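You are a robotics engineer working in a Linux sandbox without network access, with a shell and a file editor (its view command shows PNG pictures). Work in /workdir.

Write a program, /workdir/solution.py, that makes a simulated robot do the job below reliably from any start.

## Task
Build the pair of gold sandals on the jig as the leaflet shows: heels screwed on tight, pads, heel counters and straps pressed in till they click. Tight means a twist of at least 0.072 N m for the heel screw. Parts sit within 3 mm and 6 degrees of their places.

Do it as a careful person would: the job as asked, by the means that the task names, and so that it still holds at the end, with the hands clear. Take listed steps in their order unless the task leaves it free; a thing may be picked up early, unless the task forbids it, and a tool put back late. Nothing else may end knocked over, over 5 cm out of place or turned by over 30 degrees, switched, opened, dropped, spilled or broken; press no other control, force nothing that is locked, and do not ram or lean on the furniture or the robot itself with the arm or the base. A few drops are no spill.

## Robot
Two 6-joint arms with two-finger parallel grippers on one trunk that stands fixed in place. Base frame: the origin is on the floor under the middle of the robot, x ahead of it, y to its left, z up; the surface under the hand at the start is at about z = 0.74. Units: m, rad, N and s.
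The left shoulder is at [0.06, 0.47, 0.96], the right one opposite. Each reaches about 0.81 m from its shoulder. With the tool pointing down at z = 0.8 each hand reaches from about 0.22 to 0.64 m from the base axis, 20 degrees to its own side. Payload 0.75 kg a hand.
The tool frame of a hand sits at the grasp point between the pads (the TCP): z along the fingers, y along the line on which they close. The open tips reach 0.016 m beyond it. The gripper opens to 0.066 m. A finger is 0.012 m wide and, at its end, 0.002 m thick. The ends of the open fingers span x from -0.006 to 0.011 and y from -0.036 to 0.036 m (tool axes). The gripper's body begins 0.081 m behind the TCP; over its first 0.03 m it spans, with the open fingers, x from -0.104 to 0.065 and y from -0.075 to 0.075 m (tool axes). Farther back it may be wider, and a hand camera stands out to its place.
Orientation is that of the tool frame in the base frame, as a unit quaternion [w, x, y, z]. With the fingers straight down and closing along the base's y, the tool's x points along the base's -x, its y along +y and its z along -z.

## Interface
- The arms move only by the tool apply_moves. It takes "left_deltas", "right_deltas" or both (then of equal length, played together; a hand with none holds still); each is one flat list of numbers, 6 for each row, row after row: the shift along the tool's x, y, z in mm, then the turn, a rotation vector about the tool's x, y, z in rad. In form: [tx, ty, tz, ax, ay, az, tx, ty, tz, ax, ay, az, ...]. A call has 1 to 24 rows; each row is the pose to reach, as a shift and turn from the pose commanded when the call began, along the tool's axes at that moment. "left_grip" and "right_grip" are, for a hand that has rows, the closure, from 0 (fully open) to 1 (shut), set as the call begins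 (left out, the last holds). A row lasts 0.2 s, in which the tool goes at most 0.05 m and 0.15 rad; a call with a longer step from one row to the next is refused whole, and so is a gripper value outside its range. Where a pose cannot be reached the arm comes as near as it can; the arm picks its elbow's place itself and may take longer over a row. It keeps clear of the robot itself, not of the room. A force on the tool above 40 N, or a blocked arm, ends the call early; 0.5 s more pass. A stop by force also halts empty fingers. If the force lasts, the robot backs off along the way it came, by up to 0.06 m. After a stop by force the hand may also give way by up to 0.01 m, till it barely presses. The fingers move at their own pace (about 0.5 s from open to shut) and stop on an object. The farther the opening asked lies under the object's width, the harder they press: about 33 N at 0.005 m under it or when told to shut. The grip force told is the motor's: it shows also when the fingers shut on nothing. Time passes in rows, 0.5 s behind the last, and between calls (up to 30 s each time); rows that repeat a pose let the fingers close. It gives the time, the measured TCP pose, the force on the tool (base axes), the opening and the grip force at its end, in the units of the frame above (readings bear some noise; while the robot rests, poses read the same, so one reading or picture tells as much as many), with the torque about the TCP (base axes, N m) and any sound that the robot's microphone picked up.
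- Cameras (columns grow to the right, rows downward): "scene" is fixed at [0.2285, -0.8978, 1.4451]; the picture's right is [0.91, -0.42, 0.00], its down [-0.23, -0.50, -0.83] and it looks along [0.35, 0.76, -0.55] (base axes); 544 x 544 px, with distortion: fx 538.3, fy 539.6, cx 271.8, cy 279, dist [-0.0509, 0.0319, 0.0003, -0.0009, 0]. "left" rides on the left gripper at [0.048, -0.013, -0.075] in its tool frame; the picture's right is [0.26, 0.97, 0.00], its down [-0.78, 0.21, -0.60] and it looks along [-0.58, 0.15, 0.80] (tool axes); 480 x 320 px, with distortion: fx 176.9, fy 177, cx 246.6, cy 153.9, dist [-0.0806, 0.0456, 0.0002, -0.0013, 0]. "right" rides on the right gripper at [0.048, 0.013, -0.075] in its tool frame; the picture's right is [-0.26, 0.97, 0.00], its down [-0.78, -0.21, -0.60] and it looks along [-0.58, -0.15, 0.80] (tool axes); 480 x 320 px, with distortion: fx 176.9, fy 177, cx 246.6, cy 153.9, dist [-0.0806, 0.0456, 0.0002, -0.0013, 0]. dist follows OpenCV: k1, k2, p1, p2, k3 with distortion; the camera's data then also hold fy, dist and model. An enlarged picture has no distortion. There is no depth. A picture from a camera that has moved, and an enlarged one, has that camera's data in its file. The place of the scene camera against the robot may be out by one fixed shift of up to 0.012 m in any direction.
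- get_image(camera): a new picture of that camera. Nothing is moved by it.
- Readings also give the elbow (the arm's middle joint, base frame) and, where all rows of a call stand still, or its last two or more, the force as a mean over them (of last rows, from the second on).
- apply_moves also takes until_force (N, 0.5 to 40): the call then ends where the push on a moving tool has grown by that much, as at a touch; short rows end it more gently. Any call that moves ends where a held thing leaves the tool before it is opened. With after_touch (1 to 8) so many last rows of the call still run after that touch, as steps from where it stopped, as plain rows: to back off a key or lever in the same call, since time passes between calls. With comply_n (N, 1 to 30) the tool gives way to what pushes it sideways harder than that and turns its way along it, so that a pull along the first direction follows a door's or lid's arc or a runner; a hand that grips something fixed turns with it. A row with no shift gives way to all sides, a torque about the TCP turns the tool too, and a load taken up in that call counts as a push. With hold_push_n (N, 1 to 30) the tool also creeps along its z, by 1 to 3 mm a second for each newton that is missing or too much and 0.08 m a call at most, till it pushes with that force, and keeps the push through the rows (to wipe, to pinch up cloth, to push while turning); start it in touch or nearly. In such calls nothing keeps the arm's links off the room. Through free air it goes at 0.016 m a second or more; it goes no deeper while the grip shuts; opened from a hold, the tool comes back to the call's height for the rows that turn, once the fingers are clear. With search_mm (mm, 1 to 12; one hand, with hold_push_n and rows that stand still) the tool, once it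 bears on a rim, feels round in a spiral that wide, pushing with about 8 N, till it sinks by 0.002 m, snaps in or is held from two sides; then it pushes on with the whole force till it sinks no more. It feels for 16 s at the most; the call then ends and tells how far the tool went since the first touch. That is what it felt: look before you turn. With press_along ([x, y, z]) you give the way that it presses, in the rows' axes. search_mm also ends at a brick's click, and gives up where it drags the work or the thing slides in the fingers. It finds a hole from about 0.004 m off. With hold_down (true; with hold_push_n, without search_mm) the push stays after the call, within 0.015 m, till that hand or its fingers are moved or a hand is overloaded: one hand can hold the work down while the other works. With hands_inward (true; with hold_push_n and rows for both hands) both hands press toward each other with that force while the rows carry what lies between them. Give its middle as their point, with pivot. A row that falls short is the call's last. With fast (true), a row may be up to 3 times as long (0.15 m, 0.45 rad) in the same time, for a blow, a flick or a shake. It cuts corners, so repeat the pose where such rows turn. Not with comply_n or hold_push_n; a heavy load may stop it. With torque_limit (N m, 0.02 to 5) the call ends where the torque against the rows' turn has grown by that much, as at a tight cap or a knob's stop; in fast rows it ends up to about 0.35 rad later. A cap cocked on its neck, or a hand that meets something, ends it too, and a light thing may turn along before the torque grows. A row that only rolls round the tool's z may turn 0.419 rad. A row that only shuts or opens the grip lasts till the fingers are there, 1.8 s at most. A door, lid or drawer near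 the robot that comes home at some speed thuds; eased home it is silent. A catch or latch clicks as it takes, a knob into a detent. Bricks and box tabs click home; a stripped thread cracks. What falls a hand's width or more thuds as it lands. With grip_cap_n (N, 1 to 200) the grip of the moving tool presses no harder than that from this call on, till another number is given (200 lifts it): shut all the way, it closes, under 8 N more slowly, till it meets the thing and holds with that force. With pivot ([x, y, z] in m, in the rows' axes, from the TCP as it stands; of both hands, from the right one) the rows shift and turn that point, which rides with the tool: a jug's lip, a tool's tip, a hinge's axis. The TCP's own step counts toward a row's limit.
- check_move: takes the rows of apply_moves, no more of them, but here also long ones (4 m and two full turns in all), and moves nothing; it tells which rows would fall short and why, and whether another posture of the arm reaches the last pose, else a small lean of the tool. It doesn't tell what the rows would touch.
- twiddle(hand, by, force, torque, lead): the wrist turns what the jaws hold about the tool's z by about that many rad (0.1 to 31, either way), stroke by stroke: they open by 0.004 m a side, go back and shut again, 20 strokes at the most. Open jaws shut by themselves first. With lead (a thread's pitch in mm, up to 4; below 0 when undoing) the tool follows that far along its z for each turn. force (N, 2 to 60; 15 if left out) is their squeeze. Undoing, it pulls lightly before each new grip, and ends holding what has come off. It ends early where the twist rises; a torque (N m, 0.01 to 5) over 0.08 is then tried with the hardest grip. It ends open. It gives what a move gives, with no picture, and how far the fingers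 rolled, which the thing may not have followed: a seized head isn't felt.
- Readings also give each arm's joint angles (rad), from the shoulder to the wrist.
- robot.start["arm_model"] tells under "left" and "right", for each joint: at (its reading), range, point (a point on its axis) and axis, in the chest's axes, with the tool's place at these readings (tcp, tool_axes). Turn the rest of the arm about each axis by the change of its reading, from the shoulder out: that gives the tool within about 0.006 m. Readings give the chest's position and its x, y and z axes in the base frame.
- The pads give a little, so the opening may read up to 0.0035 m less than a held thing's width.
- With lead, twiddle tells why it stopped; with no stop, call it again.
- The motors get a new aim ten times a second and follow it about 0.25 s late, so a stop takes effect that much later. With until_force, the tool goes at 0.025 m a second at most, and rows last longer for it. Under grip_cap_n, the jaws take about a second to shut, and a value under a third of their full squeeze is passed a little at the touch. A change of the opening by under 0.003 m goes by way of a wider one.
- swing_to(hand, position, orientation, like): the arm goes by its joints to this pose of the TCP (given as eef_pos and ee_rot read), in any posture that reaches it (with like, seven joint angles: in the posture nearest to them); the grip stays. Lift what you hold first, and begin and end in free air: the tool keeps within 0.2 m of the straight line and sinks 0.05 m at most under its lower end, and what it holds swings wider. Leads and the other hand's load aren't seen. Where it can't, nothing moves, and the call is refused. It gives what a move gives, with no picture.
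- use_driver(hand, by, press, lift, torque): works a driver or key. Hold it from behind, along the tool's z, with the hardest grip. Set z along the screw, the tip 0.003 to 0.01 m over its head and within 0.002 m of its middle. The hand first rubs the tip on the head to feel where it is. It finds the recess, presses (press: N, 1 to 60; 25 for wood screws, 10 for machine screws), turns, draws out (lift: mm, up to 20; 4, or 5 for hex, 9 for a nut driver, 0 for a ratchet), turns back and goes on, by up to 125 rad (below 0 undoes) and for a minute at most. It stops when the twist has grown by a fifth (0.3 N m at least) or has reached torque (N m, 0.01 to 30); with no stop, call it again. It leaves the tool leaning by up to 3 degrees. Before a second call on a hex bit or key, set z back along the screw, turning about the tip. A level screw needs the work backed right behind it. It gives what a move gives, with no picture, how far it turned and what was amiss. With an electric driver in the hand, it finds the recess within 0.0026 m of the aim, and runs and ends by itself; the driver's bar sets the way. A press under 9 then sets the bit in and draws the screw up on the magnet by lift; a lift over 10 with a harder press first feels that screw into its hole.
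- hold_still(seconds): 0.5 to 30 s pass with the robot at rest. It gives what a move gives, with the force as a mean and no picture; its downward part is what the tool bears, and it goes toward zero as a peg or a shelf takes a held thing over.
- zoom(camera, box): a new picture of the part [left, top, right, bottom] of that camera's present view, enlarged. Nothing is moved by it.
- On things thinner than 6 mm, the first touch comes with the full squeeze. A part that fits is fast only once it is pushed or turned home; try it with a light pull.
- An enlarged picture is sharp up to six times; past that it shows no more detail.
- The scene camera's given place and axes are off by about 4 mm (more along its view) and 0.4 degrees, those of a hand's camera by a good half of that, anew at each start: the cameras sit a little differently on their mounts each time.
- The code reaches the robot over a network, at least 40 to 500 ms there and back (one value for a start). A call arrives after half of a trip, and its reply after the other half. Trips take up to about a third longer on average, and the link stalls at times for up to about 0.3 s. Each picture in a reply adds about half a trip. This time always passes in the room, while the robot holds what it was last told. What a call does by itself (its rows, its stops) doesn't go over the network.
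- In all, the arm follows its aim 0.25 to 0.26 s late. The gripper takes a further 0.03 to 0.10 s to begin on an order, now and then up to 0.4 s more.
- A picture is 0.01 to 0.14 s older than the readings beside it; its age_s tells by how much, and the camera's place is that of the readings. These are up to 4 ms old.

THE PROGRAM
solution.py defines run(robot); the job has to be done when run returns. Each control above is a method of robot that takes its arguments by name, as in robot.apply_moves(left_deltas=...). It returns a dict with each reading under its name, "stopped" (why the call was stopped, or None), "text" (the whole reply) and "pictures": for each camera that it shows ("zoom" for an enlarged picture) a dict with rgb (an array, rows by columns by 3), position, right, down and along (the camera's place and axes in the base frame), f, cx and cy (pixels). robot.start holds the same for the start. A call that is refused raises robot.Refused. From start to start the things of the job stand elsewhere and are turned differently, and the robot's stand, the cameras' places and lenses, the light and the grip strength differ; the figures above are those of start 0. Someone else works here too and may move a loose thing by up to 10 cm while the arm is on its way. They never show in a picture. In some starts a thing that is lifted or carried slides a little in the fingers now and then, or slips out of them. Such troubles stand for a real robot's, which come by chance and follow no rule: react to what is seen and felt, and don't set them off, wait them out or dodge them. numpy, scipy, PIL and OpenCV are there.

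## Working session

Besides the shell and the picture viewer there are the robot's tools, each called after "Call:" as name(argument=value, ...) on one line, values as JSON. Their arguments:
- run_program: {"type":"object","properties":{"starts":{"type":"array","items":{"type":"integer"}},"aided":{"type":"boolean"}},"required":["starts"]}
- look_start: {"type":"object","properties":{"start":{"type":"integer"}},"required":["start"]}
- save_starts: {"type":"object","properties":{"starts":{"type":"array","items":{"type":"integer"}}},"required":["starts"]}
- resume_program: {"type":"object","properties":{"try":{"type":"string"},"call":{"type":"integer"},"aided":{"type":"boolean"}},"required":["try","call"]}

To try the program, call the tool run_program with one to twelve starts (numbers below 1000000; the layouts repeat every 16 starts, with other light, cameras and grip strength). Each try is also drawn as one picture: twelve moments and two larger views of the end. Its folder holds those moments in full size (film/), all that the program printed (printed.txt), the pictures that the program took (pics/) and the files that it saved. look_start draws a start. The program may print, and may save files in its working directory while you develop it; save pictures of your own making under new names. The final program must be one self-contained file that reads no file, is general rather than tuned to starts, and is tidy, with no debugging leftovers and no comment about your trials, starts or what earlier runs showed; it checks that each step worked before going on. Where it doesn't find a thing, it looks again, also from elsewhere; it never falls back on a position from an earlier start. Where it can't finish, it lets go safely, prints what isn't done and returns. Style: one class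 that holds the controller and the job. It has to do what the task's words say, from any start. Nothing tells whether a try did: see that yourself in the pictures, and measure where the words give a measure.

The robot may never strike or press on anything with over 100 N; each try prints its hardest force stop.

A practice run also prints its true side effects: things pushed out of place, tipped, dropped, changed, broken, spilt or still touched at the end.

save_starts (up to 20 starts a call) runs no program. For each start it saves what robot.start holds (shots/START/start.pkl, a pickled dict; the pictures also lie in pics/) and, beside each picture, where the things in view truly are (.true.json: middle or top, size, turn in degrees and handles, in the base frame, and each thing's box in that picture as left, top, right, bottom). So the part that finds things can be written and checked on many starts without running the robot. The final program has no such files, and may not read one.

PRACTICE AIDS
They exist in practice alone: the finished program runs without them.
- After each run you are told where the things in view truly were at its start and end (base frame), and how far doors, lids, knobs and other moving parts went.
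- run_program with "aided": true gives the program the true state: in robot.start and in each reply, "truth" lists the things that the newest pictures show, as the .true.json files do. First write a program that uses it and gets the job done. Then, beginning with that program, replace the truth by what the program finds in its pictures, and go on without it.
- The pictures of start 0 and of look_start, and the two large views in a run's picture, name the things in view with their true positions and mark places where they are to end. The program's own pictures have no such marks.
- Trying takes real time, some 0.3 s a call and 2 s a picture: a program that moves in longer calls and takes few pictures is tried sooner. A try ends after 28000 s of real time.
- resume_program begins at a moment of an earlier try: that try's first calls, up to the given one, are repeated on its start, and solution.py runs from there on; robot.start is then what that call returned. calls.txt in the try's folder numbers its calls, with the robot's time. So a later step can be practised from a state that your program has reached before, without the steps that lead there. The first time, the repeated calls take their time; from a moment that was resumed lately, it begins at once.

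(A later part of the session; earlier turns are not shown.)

```bash
cd /workdir && ls -R src exp tools && wc -l src/* exp/*.py
```

```text
exp:
__pycache__
collect.py
dev.py
ident.py
ident2.py
ident3.py
kcal.py
kcal2.py
kin0.py
m_board.py
m_board2.py
m_board3.py
ortho.py
pixc.py

exp/__pycache__:
collect.cpython-313.pyc
dev.cpython-313.pyc
kin0.cpython-313.pyc

src:
__pycache__
a_geom.py
b_mesh.py
c_models.py
d_vision.py
e_arm.py

src/__pycache__:
a_geom.cpython-313.pyc
b_mesh.cpython-313.pyc
c_models.cpython-313.pyc
d_vision.cpython-313.pyc
e_arm.cpython-313.pyc

tools:
__pycache__
mont.py

tools/__pycache__:
mont.cpython-313.pyc
      0 src/__pycache__
     77 src/a_geom.py
    164 src/b_mesh.py
     86 src/c_models.py
    264 src/d_vision.py
     71 src/e_arm.py
     87 exp/collect.py
     72 exp/dev.py
     29 exp/ident.py
     35 exp/ident2.py
     15 exp/ident3.py
     36 exp/kcal.py
     15 exp/kcal2.py
     33 exp/kin0.py
     76 exp/m_board.py
     31 exp/m_board2.py
     56 exp/m_board3.py
     20 exp/ortho.py
     10 exp/pixc.py
   1177 totalwc: src/__pycache__: Is a directory
```

```bash
cd /workdir && cat src/a_geom.py src/b_mesh.py src/c_models.py
```

```text
import itertools
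import math
from types import SimpleNamespace as Record

import cv2
import numpy as np
from scipy import ndimage
from scipy.interpolate import CubicSpline, PchipInterpolator
from scipy.spatial import ConvexHull, cKDTree
from scipy.spatial.transform import Rotation

MM = 1e-3
DEG = math.pi / 180
EX, EY, EZ = np.eye(3)
HANDS = ("left", "right")
OTHER = {"left": "right", "right": "left"}
SIDE = {"left": 1.0, "right": -1.0}


# ---------------------------------------------------------------- poses

def unit(v):
    v = np.asarray(v, float)
    return v / (np.linalg.norm(v, axis=-1, keepdims=True) + 1e-12)


def rot(vector):
    return cv2.Rodrigues(np.asarray(vector, float))[0]


def rotvec(matrix):
    return Rotation.from_matrix(matrix[:3, :3]).as_rotvec()


def pose(position=(0, 0, 0), turn=None):
    """A 4x4 pose from a position and a rotation matrix or vector."""
    out = np.eye(4)
    out[:3, 3] = position
    if turn is not None:
        turn = np.asarray(turn, float)
        out[:3, :3] = turn if turn.ndim == 2 else rot(turn)
    return out


def inv(frame):
    return pose(-frame[:3, :3].T @ frame[:3, 3], frame[:3, :3].T)


def apply(frame, points):
    return np.asarray(points, float) @ frame[:3, :3].T + frame[:3, 3]


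def shifted(frame, shift):
    return pose(frame[:3, 3] + shift, frame[:3, :3])


def nudged(frame, step):
    """The frame shifted and turned about its own origin, both in world axes."""
    return pose(frame[:3, 3] + step[:3], rot(step[3:]) @ frame[:3, :3])


def offset(frame, origin):
    """The step for nudged() that takes origin to frame."""
    return np.r_[frame[:3, 3] - origin[:3, 3], rotvec(frame[:3, :3] @ origin[:3, :3].T)]


def apart(a, b):
    step = offset(a, b)
    return np.linalg.norm(step[:3]), np.linalg.norm(step[3:])


def skew(v):
    return np.array([[0, -v[2], v[1]], [v[2], 0, -v[0]], [-v[1], v[0], 0]])


def wrap(angle):
    return (angle + math.pi) % (2 * math.pi) - math.pi
from a_geom import *  # DEV


# ---------------------------------------------------------------- meshes

(TABLE, MAT, JIG, WHITE, WOOD, CREAM, GOLD, TAN, BRASS, PINK, STEEL, HOLE, BROWN, RED, BLACK,
 ANY) = range(16)


def loft(rings, paint, caps=None, crease=40):
    """A skin of quads over rings of points (mm).

    paint is one colour, or one for each band, or for each band and place round the ring.
    caps gives the colours of the two ends; None leaves an end open.
    """
    rings = np.asarray(rings, float)
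    count, size = rings.shape[:2]
    index = np.arange(count * size).reshape(count, size)
    after = np.roll(index, -1, 1)
    faces = [np.stack([index[:-1], after[:-1], after[1:], index[1:]], -1).reshape(-1, 4)]
    paint = np.asarray(paint)
    paint = np.broadcast_to(paint[:, None] if paint.ndim == 1 else paint, (count - 1, size))
    paints = [paint.ravel()]
    k = np.arange((size - 1) // 2)
    strips = np.stack([k, k + 1, size - 2 - k, size - 1 - k], -1)
    lids = [index[0][strips][:, ::-1], index[-1][strips]]
    points = rings.reshape(-1, 3) * MM
    whole = points[np.vstack(faces + lids)]
    volume = np.sum(whole[:, 0] * np.cross(whole[:, 2] - whole[:, 0], whole[:, 3] - whole[:, 1]))
    for lid, colour in zip(lids, caps or (paint[0, 0], paint[-1, 0])):
        if colour is not None:
            faces.append(lid)
            paints.append(np.full(len(lid), colour))
    faces = np.vstack(faces)
    return Record(points=points, faces=faces[:, ::-1] if volume < -1e-15 else faces,
                  paint=np.concatenate(paints), crease=crease)


def level(outline, z):
    return np.c_[outline, np.broadcast_to(z, len(outline))]


def circle(x, y, radius, sides=16):
    angle = np.arange(sides) * 2 * math.pi / sides
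    radius = radius * 2 / (1 + math.cos(math.pi / sides))
    return np.c_[x + radius * np.cos(angle), y + radius * np.sin(angle)]


def rounded(x, y, length, width, radius, steps=4):
    """The outline of a rectangle with round corners."""
    corners = []
    for k, (sx, sy) in enumerate(((1, 1), (-1, 1), (-1, -1), (1, -1))):
        angle = (k + (np.linspace(0, 1, steps) if steps > 1 else np.array([.5]))) * math.pi / 2
        corners.append(np.c_[x + sx * (length / 2 - radius) + radius * np.cos(angle),
                             y + sy * (width / 2 - radius) + radius * np.sin(angle)])
    return np.vstack(corners)


def slab(outline, low, high, paint, top=None):
    return loft([level(outline, low), level(outline, high)], paint,
                (paint, paint if top is None else top))


def box(low, high, paint):
    (x0, y0, z0), (x1, y1, z1) = low, high
    return slab([(x0, y0), (x1, y0), (x1, y1), (x0, y1)], z0, z1, paint)


def turned(x, y, profile, paint, sides=16, crease=40):
    """A round piece from (radius, height) pairs."""
    return loft([level(circle(x, y, r, sides), z) for r, z in profile], paint, crease=crease)


def hole(x, y, z, radius):
    return loft([level(circle(x, y, radius), z + 0.05)], HOLE, (None, HOLE))


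def mesh(*pieces):
    """Pieces joined into one shape, with the edges that can show in a picture."""
    starts = np.cumsum([0] + [len(p.points) for p in pieces])
    points = np.vstack([p.points for p in pieces])
    faces = np.vstack([p.faces + s for p, s in zip(pieces, starts)])
    paint = np.concatenate([p.paint for p in pieces]).astype(int)
    crease = np.concatenate([np.full(len(p.faces), p.crease * DEG) for p in pieces])
    quads = points[faces]
    span = np.cross(quads[:, 2] - quads[:, 0], quads[:, 3] - quads[:, 1])
    area = np.linalg.norm(span, axis=1) / 2
    normals = span / (2 * area[:, None] + 1e-18)
    sides = {}
    for f, quad in enumerate(faces.tolist()):
        for a, b in zip(quad, quad[1:] + quad[:1]):
            if a != b:
                sides.setdefault((min(a, b), max(a, b)), []).append(f)
    ends = np.array(list(sides))
    pair = np.array([(f[0], f[-1]) for f in sides.values()])
    one, two = pair.T
    sharp = ((one == two) | (paint[one] != paint[two])
             | (np.sum(normals[one] * normals[two], 1) < np.cos(crease[one])))
    middle = (points.min(0) + points.max(0)) / 2
    bounds = np.cumsum([0] + [len(p.faces) for p in pieces])
    chunks = [np.arange(a, min(a + 96, b)) for first, b in zip(bounds, bounds[1:])
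              for a in range(first, b, 96)]
    centres = np.array([quads[c].reshape(-1, 3).mean(0) for c in chunks])
    radii = np.array([np.linalg.norm(quads[c] - m, axis=2).max() for c, m in zip(chunks, centres)])
    return Record(points=points, faces=faces, quads=quads, paint=paint, normals=normals, area=area,
                  planes=np.sum(normals * quads.mean(1), 1), ends=ends, pair=pair, sharp=sharp,
                  middle=middle, radius=np.linalg.norm(points - middle, axis=1).max(),
                  chunks=chunks, centres=centres, radii=radii)


def scatter(shape, count):
    """Points spread evenly over a shape, and the face of each."""
    k = np.arange(count) + 0.5
    face = np.searchsorted(np.cumsum(shape.area), k * shape.area.sum() / count)
    s, t = (k * 0.7548777 % 1)[:, None], (k * 0.5698403 % 1)[:, None]
    a, b, c, d = shape.quads[face].transpose(1, 0, 2)
    return (a + (b - a) * s) * (1 - t) + (d + (c - d) * s) * t, face


def node(local, parent=None, shape=None, **more):
    """A frame that rides on its parent; with a shape it is a body."""
    return Record(local=np.array(local, float), parent=parent, shape=shape, **more)


def world(frame):
    return frame.local if frame.parent is None else world(frame.parent) @ frame.local


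def lineage(frame):
    return [] if frame is None else [frame] + lineage(frame.parent)


def among(thing, things):
    return any(thing is other for other in things)


def cast(eye, rays, bodies):
    """For unit rays from one eye: distance to the first body, its paint there and its number."""
    depth = np.full(len(rays), np.inf)
    paint = np.full(len(rays), ANY)
    which = np.full(len(rays), -1)
    for number, body in enumerate(bodies):
        shape, frame = body.shape, world(body)
        origin, local = apply(inv(frame), eye), rays @ frame[:3, :3]
        centres = shape.centres - origin
        clear = np.sum(centres ** 2, 1) - shape.radii ** 2
        near = centres @ local.T > np.where(clear > 0, np.sqrt(np.abs(clear)), -np.inf)[:, None]
        if not near.any():
            continue
        height = shape.planes - shape.normals @ origin
        corners = shape.quads - origin
        walls = np.cross(corners, np.roll(corners, -1, 1))
        for c in np.flatnonzero(near.any(1)):
            faces, some = shape.chunks[c], np.flatnonzero(near[c])
            faces = faces[height[faces] < 0]
            inside = walls[faces].reshape(-1, 3) @ local[some].T <= 1e-12
            f, r = np.nonzero(inside.reshape(len(faces), 4, len(some)).all(1))
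            f, r = faces[f], some[r]
            reach = height[f] / np.minimum(np.sum(shape.normals[f] * local[r], 1), -1e-9)
            order = np.argsort(-reach)
            order = order[reach[order] < depth[r[order]]]
            depth[r[order]], paint[r[order]] = reach[order], shape.paint[f[order]]
            which[r[order]] = number
    return depth, paint, which
from b_mesh import *  # DEV


# ---------------------------------------------------------------- the kit's shapes (mm)
# The world frame lies on the table under the middle of the board: x towards the toes, z up.

MAT_TOP, JIG_TOP, SOCKET_TOP = 9.0, 17.0, 22.8
SOCKET_X, SOCKET_Y = -76.0, 55.0
SEAT_TOP, TOE_TOP = 53.0, 8.0
SOLE_HOLES = {"screw": (0, 0), "dowel": (14, 0), "counter": (7, 20.5), "wide": (124, 30.5),
              "bow": (168, 24.5)}


def table_shape():
    return mesh(box((-200, -570, -30), (500, 1500, 0), TABLE))


def board_shape():
    pieces = [slab(rounded(0, 0, 339.4, 839.2, 0, 1), 0, MAT_TOP, BROWN, MAT)]
    holders = [(-30, 375, 18, 67, -30, 24.5)]
    for side in (1, -1):
        holders += [(120, side * 285, 18, 67, 120, 24.5), (40, side * 285, 18, 79, 40, 30.5),
                    (-49, side * 285, 46, 59, -35, 20.5)]
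        pieces.append(slab(rounded(-76, side * 180, 28.5, 27.5, 2, 3), MAT_TOP, 54, BROWN, WOOD))
        pieces.append(slab(circle(-125, side * 285, 9.8), MAT_TOP, 17, BROWN, WOOD))
    for x, y, length, width, hole_x, hole_y in holders:
        pieces.append(slab(rounded(x, y, length, width, 3.4), MAT_TOP, 16.85, BROWN, WOOD))
        pieces += [hole(hole_x, y + side * hole_y, 16.9, 2.85) for side in (1, -1)]
    return mesh(*pieces)


def jig_shape():
    rings = [level(rounded(15, 0, 270 - 2 * inset, 216 - 2 * inset, 2.5 - inset, 3), z)
             for inset, z in ((0, MAT_TOP), (0, 15), (0.6, 16.4), (2, JIG_TOP))]
    pieces = [loft(rings, JIG, crease=80)]
    spokes = circle(0, 0, 1, 32)
    square = spokes / np.abs(spokes).max(1)[:, None] * 26.8
    pocket = np.minimum(spokes * 18.65, (16.1, np.inf))
    for side in (1, -1):
        middle = (SOCKET_X, side * SOCKET_Y)
        rings = [level(square + middle, JIG_TOP), level(square + middle, SOCKET_TOP),
                 level(pocket + middle, SOCKET_TOP), level(pocket + middle, JIG_TOP)]
        pieces.append(loft(rings, [ANY, WHITE, ANY], (None, None)))
        pieces += [turned(70, side * y, [(3.3, JIG_TOP), (3.3, 21.6), (2.6, 23.4), (1.3, 24.5)],
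                          WHITE, 12, 80) for y in (14.2, 95.8)]
    return mesh(*pieces)


def sole_profile():
    """The sole's inner edge, outer edge and underside along its length, from the screw hole."""
    length = np.array([0, 1, 4, 10, 20, 35, 50, 65, 80, 95, 110, 125, 140, 155, 170, 185, 200, 215,
                       228, 236, 239.3, 240])
    inner = [-1.2, -6.3, -14.1, -20, -24.8, -26.8, -26.35, -25.2, -20.3, -18.25, -23.2, -31.1, -35.75,
             -37, -35.7, -34.15, -30.8, -26.1, -23.3, -17.8, -14, -12]
    outer = [1.2, 6.3, 14.1, 20, 24.8, 26.8, 26.35, 26.6, 28.3, 30.3, 31.9, 33.9, 35.7, 37, 35.7,
             34.15, 30.8, 22.4, 10, -0.9, -7.4, -9.1]
    edges = CubicSpline(np.arccos(1 - length / 120), np.c_[inner, outer])
    under = PchipInterpolator(np.array([0, 50, 60, 75, 90, 105, 120, 135, 150, 240]) - 29,
                              [45, 45, 44.4, 38, 27.2, 15.3, 5.4, 0.3, 0, 0])
    return lambda x: edges(np.arccos(1 - (x + 29) / 120)), under


def sole_shape(side):
    edges, under = sole_profile()
    x = np.r_[0.15, 1.2, 3.3, 6.5, 11, 17, 24, 32, np.arange(42, 213, 8.5), 220, 227, 232, 236, 238.5,
              239.8] - 29
    rim = np.r_[np.c_[x, edges(x)[:, 0]], np.c_[x, edges(x)[:, 1]][::-1]]
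    inward = unit(unit(np.roll(rim, -1, 0) - rim) + unit(rim - np.roll(rim, 1, 0))) @ [[0, 1], [-1, 0]]
    welt = np.interp(rim[:, 0] + 29, [0, 10, 30, 200, 230, 240], [0.2, 2.8, 3.7, 5.4, 0.5, 0.1])
    rings = []
    for inset, z in ((0.8, 0), (0, 6.6), (welt[:, None], 8)):
        ring = rim + inward * inset
        rings.append(level(ring * (1, side), under(ring[:, 0]) + z))
    holes = {(x, sign * y) for x, y in SOLE_HOLES.values() for sign in (1, -1)}
    return mesh(loft(rings, GOLD, (GOLD, CREAM), 85),
                *(hole(x, y, float(under(x)) + 8, 2.56) for x, y in sorted(holes)))


def pad_shape():
    return mesh(turned(0, 0, [(14.5, 0), (14.5, 8)], WHITE, 32))


def finger_shape(side):
    sections = ((17, -7, 11, 4), (-40, -27, 27, 20), (-50, -33, 33, 25), (-81, -33, 33, 25))
    return mesh(loft([level([(x0, -side), (x1, -side), (x1, side * y), (x0, side * y)], z)
                      for z, x0, x1, y in sections], BLACK))
```

```bash
cd /workdir && cat src/d_vision.py src/e_arm.py
```

```text
from b_mesh import *  # DEV


# ---------------------------------------------------------------- pictures

# For each paint: mean and spread of log brightness, warmth and redness, against the table top.
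COLOURS = np.array([
    [0.00, 0.00, 0.00, 0.22, 0.07, 0.04],
    [-0.55, -0.36, -0.22, 0.25, 0.10, 0.06],
    [-0.58, -0.14, 0.06, 0.25, 0.07, 0.04],
    [0.25, -0.04, 0.02, 0.30, 0.07, 0.05],
    [-0.25, 0.64, -0.06, 0.35, 0.16, 0.06],
    [0.25, 0.24, 0.01, 0.20, 0.10, 0.05],
    [-0.30, 0.50, -0.12, 0.40, 0.18, 0.08],
    [-0.15, 0.45, -0.02, 0.40, 0.14, 0.06],
    [-0.40, 0.90, -0.22, 0.50, 0.35, 0.12],
    [-0.25, 0.35, 0.55, 0.40, 0.16, 0.20],
    [-0.40, -0.08, 0.00, 0.60, 0.14, 0.09],
    [-1.20, 0.30, -0.03, 0.50, 0.35, 0.12],
    [-0.90, 0.55, -0.10, 0.40, 0.25, 0.10],
    [-0.55, 0.90, 0.50, 0.40, 0.25, 0.18],
    [-1.70, -0.05, 0.02, 0.45, 0.14, 0.08],
    [-0.60, 0.00, 0.00, 1.50, 0.90, 0.60]])


def tones(rgb):
    """Log brightness, warmth (red over blue) and redness (magenta over green)."""
    r, g, b = np.moveaxis(np.log(np.asarray(rgb, np.float32) + 6), -1, 0)
    return np.stack([(r + g + b) / 3, r - b, (r + b) / 2 - g], -1)


def misfit(tone, paint):
    """The squared distance of tones from what a paint should look like."""
    return np.sum(((tone - COLOURS[paint, :3]) / COLOURS[paint, 3:]) ** 2, -1)


def likeness(tone, paint):
    return (1 + misfit(tone, paint) / 5) ** -4 / np.prod(COLOURS[paint, 3:])


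def make_view(picture, camera):
    """An undistorted picture with the frame of the camera that took it."""
    rgb = picture["rgb"]
    tone = tones(rgb[::4, ::4]).reshape(-1, 3)
    grey = tone[(np.abs(tone[:, 1] - 0.05) < 0.22) & (np.abs(tone[:, 2]) < 0.1) & (tone[:, 0] > 4.7)]
    white = np.median(grey, 0) if len(grey) > 100 else np.array([5.15, 0.06, -0.02])
    return Record(rgb=rgb, camera=camera, f=float(picture["f"]), white=white,
                  centre=np.array([picture["cx"], picture["cy"]], float) - PIXEL_MIDDLE,
                  size=np.array(rgb.shape[1::-1]),
                  smooth=cv2.GaussianBlur(rgb.astype(np.float32), (0, 0), 0.7))


PIXEL_MIDDLE = 0.5


def project(view, points):
    """Pixels and depths of world points."""
    seen = apply(inv(world(view.camera)), points)
    return view.centre + view.f * seen[..., :2] / np.maximum(seen[..., 2:], 1e-4), seen[..., 2]


def sight(view, pixels):
    """The eye and the unit rays through pixels."""
    frame = world(view.camera)
    rays = np.c_[(np.reshape(pixels, (-1, 2)) - view.centre) / view.f]
    return frame[:3, 3], unit(level(rays, 1.0) @ frame[:3, :3].T)


def framed(view, pixels, margin=0):
    return np.all((pixels >= margin) & (pixels <= view.size - 1 - margin), -1)


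def lookup(image, pixels):
    flat = np.reshape(pixels, (-1, 2)).astype(np.float32)
    rows = np.zeros((len(flat) // 1024 + 1, 1024, 2), np.float32)
    rows.reshape(-1, 2)[:len(flat)] = flat
    values = cv2.remap(image, rows, None, cv2.INTER_LINEAR, borderMode=cv2.BORDER_REPLICATE)
    values = values.reshape((-1,) + image.shape[2:])[:len(flat)]
    return values.reshape(np.shape(pixels)[:-1] + image.shape[2:])


def pixel_grid(view, step):
    return np.stack(np.meshgrid(*(np.arange(step / 2, n, step) for n in view.size)), -1)


def balance(view, bodies):
    """Work out the picture's exposure and colour cast from the surfaces it should show."""
    pixels = pixel_grid(view, 16).reshape(-1, 2)
    paint = cast(*sight(view, pixels), bodies)[1]
    rgb = lookup(view.smooth, pixels)
    tone = tones(rgb) - COLOURS[paint, :3]
    fair = np.all(np.abs(tone - view.white) < (1.0, 0.22, 0.12), 1) & (rgb.max(1) < 250)
    plain = fair & np.isin(paint, (TABLE, MAT, JIG, WHITE, CREAM))
    if plain.sum() > 12:
        view.white = np.median(tone[plain], 0)


def outline(view, body, bodies, spacing):
    """Points along the edges of a body that should show, with the paint on either side."""
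    shape, frame = body.shape, world(body)
    eye = world(view.camera)[:3, 3]
    facing = (shape.normals @ apply(inv(frame), eye) > shape.planes)[shape.pair]
    rim = facing[:, 0] != facing[:, 1]
    edges = np.flatnonzero(rim | (shape.sharp & facing[:, 0]))
    a, b = apply(frame, shape.points)[shape.ends[edges].T]
    cuts = np.ceil(np.linalg.norm(b - a, axis=1) / 0.01 + 1e-9).astype(int)
    edge = np.repeat(np.arange(len(edges)), cuts)
    share = 1 / cuts[edge]
    begin = (np.arange(len(edge)) - (np.cumsum(cuts) - cuts)[edge]) * share
    (p, q), depth = project(view, a[edge] + (b - a)[edge] * np.array([begin, begin + share])[..., None])
    shown = (depth.min(0) > 0.02) & (framed(view, p) | framed(view, q))
    length = np.linalg.norm(q - p, axis=1) * shown
    marks = np.arange(spacing / 2, length.sum(), max(spacing, length.sum() / 500))
    k = np.searchsorted(np.cumsum(length), marks)
    along = begin[k] + share[k] * (1 - (np.cumsum(length)[k] - marks) / length[k])
    points = a[edge[k]] + (b - a)[edge[k]] * along[:, None]
    pixels, depth = project(view, points)
    normals = unit(q - p)[k] @ [[0, 1], [-1, 0]]
    probes = pixels + np.array([0, -2.2, 2.2])[:, None, None] * normals
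    reach, paint, _ = (v.reshape(3, -1) for v in cast(*sight(view, probes), bodies))
    distance = np.linalg.norm(points - eye, axis=1)
    keep = (framed(view, pixels, 4) & (reach[0] > distance - 0.6 * MM)
            & (reach[1:].min(0) > distance - 0.012 - 12 * depth / view.f))
    return Record(view=view, body=body, points=apply(inv(frame), points[keep]), pixels=pixels[keep],
                  normals=normals[keep], paint=paint[1:, keep], scale=view.f / depth[keep],
                  edge=edges[edge[k]][keep], along=along[keep])


def find_edges(trace, reach, choices=4):
    """Search across each outline point for steps in colour that could be that edge."""
    view = trace.view
    steps = np.arange(-reach - 3, reach + 4)
    line = trace.pixels[:, None] + steps[:, None] * trace.normals[:, None]
    tangent = (trace.normals @ [[0, 1], [-1, 0]])[:, None]
    rgb = sum(lookup(view.smooth, line + k * tangent) for k in (-1.2, 0, 1.2)) / 3
    change = rgb[:, 2:] - rgb[:, :-2]
    grey = change.mean(2, keepdims=True)
    slope = np.sqrt(grey[..., 0] ** 2 + 1.5 * np.sum((change - grey) ** 2, 2))
    before, here, after = slope[:, 1:-3], slope[:, 2:-2], slope[:, 3:-1]
    tone = tones(rgb) - view.white
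    burnt = rgb.max(2) > 248
    fits = []
    for part, paint in zip((slice(0, -6), slice(6, None)), trace.paint):
        wrong = misfit(tone[:, part], paint[:, None])
        bright = (COLOURS[paint, 0] > -0.45)[:, None]
        fits.append(np.where(burnt[:, part] & bright, np.minimum(wrong, 8), wrong))
    plausible = 1 / (1 + (fits[0] / 14) ** 2) / (1 + (fits[1] / 14) ** 2)
    weight = here ** 2 / (here ** 2 + 12 ** 2) * plausible
    weight *= (here >= before) & (here > after) & (here > 3.5) & framed(view, line[:, 3:-3], 2)
    place = steps[3:-3] + 0.5 * (after - before) / np.maximum(2 * here - before - after, 1e-3)
    best = np.argsort(-weight, 1)[:, :choices]
    trace.weight = np.take_along_axis(weight, best, 1)
    trace.found = np.where(trace.weight > 0, np.take_along_axis(place, best, 1), 0)
    trace.trust = np.where(trace.paint[0] == trace.paint[1], 0.4, 1.0)
    return trace


def edge_errors(trace, blur):
    """How far each outline point is from its likely edge (pixels), how sure that is, and the
    change of that distance with the point's place."""
    view = trace.view
    points = apply(world(trace.body), trace.points)
    pixels, depth = project(view, points)
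    gaps = trace.found - np.sum((pixels - trace.pixels) * trace.normals, 1)[:, None]
    spread = np.hypot(blur, 0.2 * MM * trace.scale)
    votes = trace.weight * np.exp(-0.5 * (gaps / spread[:, None]) ** 2)
    total = votes.sum(1)
    error = np.sum(votes * gaps, 1) / (total + 1e-12)
    slant = np.sum((pixels - view.centre) * trace.normals, 1) / view.f
    pull = np.c_[trace.normals, -slant] * (view.f / depth)[:, None] @ world(view.camera)[:3, :3].T
    return Record(points=points, error=error, sure=total / (total + 0.15), spread=spread, pull=pull)


def spread(position, angle):
    """The information of a pose known to so many mm and degrees (one value, or one an axis)."""
    sigma = np.r_[np.broadcast_to(position, 3) * MM, np.broadcast_to(angle, 3) * DEG]
    return np.diag(sigma ** -2.0)


def loose(frame, information, about=None):
    """A frame that a fit may move, with what is known of it beforehand (in its parent's axes)."""
    return Record(frame=frame, information=information,
                  about=(frame.local if about is None else about).copy())


def levers(frame, points, pull):
    """How distances along pull change when a frame is nudged in its parent's axes."""
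    axes = np.eye(3) if frame.parent is None else world(frame.parent)[:3, :3]
    return np.c_[pull @ axes, np.cross(points - world(frame)[:3, 3], pull) @ axes]


def fit(views, targets, bodies, free, reaches=(10, 4)):
    """Move the free frames till the targets' edges lie on the edges in the pictures.

    Gives, for each target, the share of its outline that was found and how many points showed,
    and for each free frame the covariance that is left.
    """
    size = 6 * len(free)
    for reach in reaches:
        traces = [outline(view, body, bodies, 4 if reach < 8 else 6)
                  for view in views for body in targets]
        traces = [find_edges(trace, reach) for trace in traces if len(trace.points)]
        for blur in np.geomspace(reach / 2, max(reach / 7, 0.6), 5):
            normal, right = np.zeros((size, size)), np.zeros(size)
            for k, item in enumerate(free):
                block = slice(6 * k, 6 * k + 6)
                normal[block, block] = item.information
                right[block] = item.information @ offset(item.about, item.frame.local)
            for trace in traces:
                seen = edge_errors(trace, blur)
                rows = np.zeros((len(seen.error), size))
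                for k, item in enumerate(free):
                    sign = (among(item.frame, lineage(trace.body))
                            - among(item.frame, lineage(trace.view.camera)))
                    if sign:
                        rows[:, 6 * k:6 * k + 6] = sign * levers(item.frame, seen.points, seen.pull)
                weight = 0.5 * seen.sure * trace.trust / seen.spread ** 2
                normal += rows.T @ (rows * weight[:, None])
                right += rows.T @ (weight * seen.error)
            for item, step in zip(free, np.linalg.solve(normal, right).reshape(-1, 6)):
                item.frame.local = nudged(item.frame.local, step)
    found, shown = np.zeros((2, len(targets)))
    for trace in traces:
        k = next(k for k, body in enumerate(targets) if body is trace.body)
        found[k] += np.sum(np.minimum(edge_errors(trace, 0.8).sure / 0.7, 1) * trace.trust)
        shown[k] += trace.trust.sum()
    covariance = np.linalg.inv(normal)
    return Record(share=found / np.maximum(shown, 1), shown=shown, found=found, traces=traces,
                  covariance=[covariance[k:k + 6, k:k + 6] for k in range(0, size, 6)])


def paint_maps(view, paints, blur):
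    """For each paint, how likely each pixel shows it."""
    tone = tones(view.smooth) - view.white
    tone[view.smooth.min(2) > 235] = 0
    odds = {p: likeness(tone, p) for p in (TABLE, MAT, JIG, WHITE, WOOD, CREAM, GOLD, BLACK, ANY)}
    total = sum(odds.values())
    return [cv2.GaussianBlur((odds[p] / total).astype(np.float32), (0, 0), blur) for p in paints]


def search_pose(view, points, paints, pivot, sigma, rounds=12, crowd=500):
    """The step about a pivot that lays painted world points on like colours in the picture."""
    kinds, kind = np.unique(paints, return_inverse=True)
    weight = 1 / np.sqrt(np.bincount(kind))[kind]
    camera = inv(world(view.camera))
    random = np.random.default_rng(0)
    sigma = np.asarray(sigma, float)
    mean, covariance = np.zeros(6), np.eye(6)
    for turn in range(rounds):
        if turn % 4 == 0:
            maps = np.array(paint_maps(view, list(kinds) + [BLACK], 6 / (1 + turn / 2)))
            maps = np.pad(maps[:-1] - 0.35 * (1 - maps[-1]), ((0, 0), (1, 1), (1, 1)))
        draws = random.multivariate_normal(mean, covariance, crowd * (4 if turn == 0 else 1))
        steps = draws * sigma
        axes = (camera[:3, :3] @ Rotation.from_rotvec(steps[:, 3:]).as_matrix()).astype(np.float32)
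        seen = axes @ (points - pivot).T.astype(np.float32)
        seen += apply(camera, pivot + steps[:, :3])[:, :, None]
        scale = view.f / np.maximum(seen[:, 2], 1e-3)
        u, v = (np.clip(seen[:, k] * scale + view.centre[k] + 1.5, 0, view.size[k] + 1).astype(int)
                for k in (0, 1))
        score = maps[kind, v, u] @ weight / weight.sum() - 0.0005 * np.sum(draws ** 2, 1)
        best = draws[np.argsort(-score)[:crowd // 12]]
        mean, covariance = best.mean(0), 1.2 * np.cov(best.T) + 1e-6 * np.eye(6)
    return mean * sigma, score.max()
from a_geom import *  # DEV


# ---------------------------------------------------------------- arms

UPPER_ARM = np.array([0.05955, 0.0, 0.3])
FOREARM, WRIST = 0.3, 0.1997
TOOL_AXES = np.array([[0.0, 0, 1], [0, 1, 0], [-1, 0, 0]])
DOWN = np.diag([-1.0, 1, -1])
JOINT_LOW = np.array([-1.4, -0.9, 0.42, -2.0, 0.22, -2.9])
JOINT_HIGH = np.array([1.5, 1.17, 2.75, 2.0, 2.05, 2.9])
STIFFNESS = np.array([43.0, 63, 210, 10.4, 37, 10.4])


def chain(hand, joints):
    """The tool's pose from the shoulder, with each joint's axis and a point on it."""
    sign = -SIDE[hand]
    steps = ((EZ * sign, 0, np.zeros(3)), (EY, 0, UPPER_ARM), (EY, -math.pi / 2, EX * FOREARM),
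             (EX * sign, 0, np.zeros(3)), (EY, 0, np.zeros(3)), (EX * sign, 0, EX * WRIST))
    turn, point, axes, points = np.eye(3), np.zeros(3), [], []
    for angle, (axis, zero, link) in zip(joints, steps):
        axes.append(turn @ axis)
        points.append(point)
        turn = turn @ rot(axis * (angle + zero))
        point = point + turn @ link
    return pose(point, turn @ TOOL_AXES), np.array(axes), np.array(points)


def forward(hand, joints):
    return chain(hand, joints)[0]


def jacobian(hand, joints):
    tool, axes, points = chain(hand, joints)
    return np.vstack([np.cross(axes, tool[:3, 3] - points).T, axes.T])


def inverse(hand, tools):
    """Joint angles (elbow up, wrist bent down) for tool poses given from the shoulder."""
    sign, upper = -SIDE[hand], np.linalg.norm(UPPER_ARM)
    x, y, z = np.moveaxis(tools[..., :3, 3] - tools[..., :3, 2] * WRIST, -1, 0)
    swing, reach = np.arctan2(y, x), np.sqrt(x * x + y * y + z * z)
    rise = np.arcsin(z / reach)
    shoulder = np.arccos(np.clip((upper ** 2 + reach ** 2 - FOREARM ** 2) / (2 * upper * reach), -1, 1))
    pitch = np.arcsin(np.clip(upper * np.sin(shoulder) / FOREARM, -1, 1)) - rise
    lift = math.atan2(UPPER_ARM[2], UPPER_ARM[0]) - rise - shoulder
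    ahead = np.stack([np.cos(swing) * np.cos(pitch), np.sin(swing) * np.cos(pitch), -np.sin(pitch)], -1)
    aside = np.stack([-np.sin(swing), np.cos(swing), 0 * swing], -1)
    rest = np.stack([ahead, aside, np.cross(ahead, aside)], -2) @ tools[..., :3, :3] @ TOOL_AXES.T
    return np.stack([sign * swing, lift, pitch - lift + math.pi / 2,
                     sign * np.arctan2(rest[..., 1, 0], -rest[..., 2, 0]),
                     np.arccos(np.clip(rest[..., 0, 0], -1, 1)),
                     sign * np.arctan2(rest[..., 0, 1], rest[..., 0, 2])], -1)


def leeway(joints):
    """How far the joints are from the nearest end of their useful range (rad)."""
    return np.minimum(joints - JOINT_LOW, JOINT_HIGH - joints).min(-1)


def lag(hand, joints):
    """How far a command must lie from the joints: the sag, and the friction either way."""
    tool, axes, points = chain(hand, joints)
    masses = ((0.8, 0.3 * points[1] + 0.7 * points[2], 2), (0.75, 0.35 * points[2] + 0.65 * points[3], 3),
              (0.75, apply(tool, (-0.02, 0, -0.11)), 6))
    load = np.zeros(6)
    for mass, centre, count in masses:
        load[:count] += np.sum(axes * np.cross(centre - points, -9.81 * mass * EZ), 1)[:count]
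    sag = -load * (0, 3.75, 1.6, 0, 6.0, 0)
    friction = np.array([2.2, 2.5, 5.3, 2.3, 2.8, 2.5]) + np.abs(load) * (0, 2.55, 0, 0, 0, 0)
    return sag * 1e-3, friction * 1e-3
```

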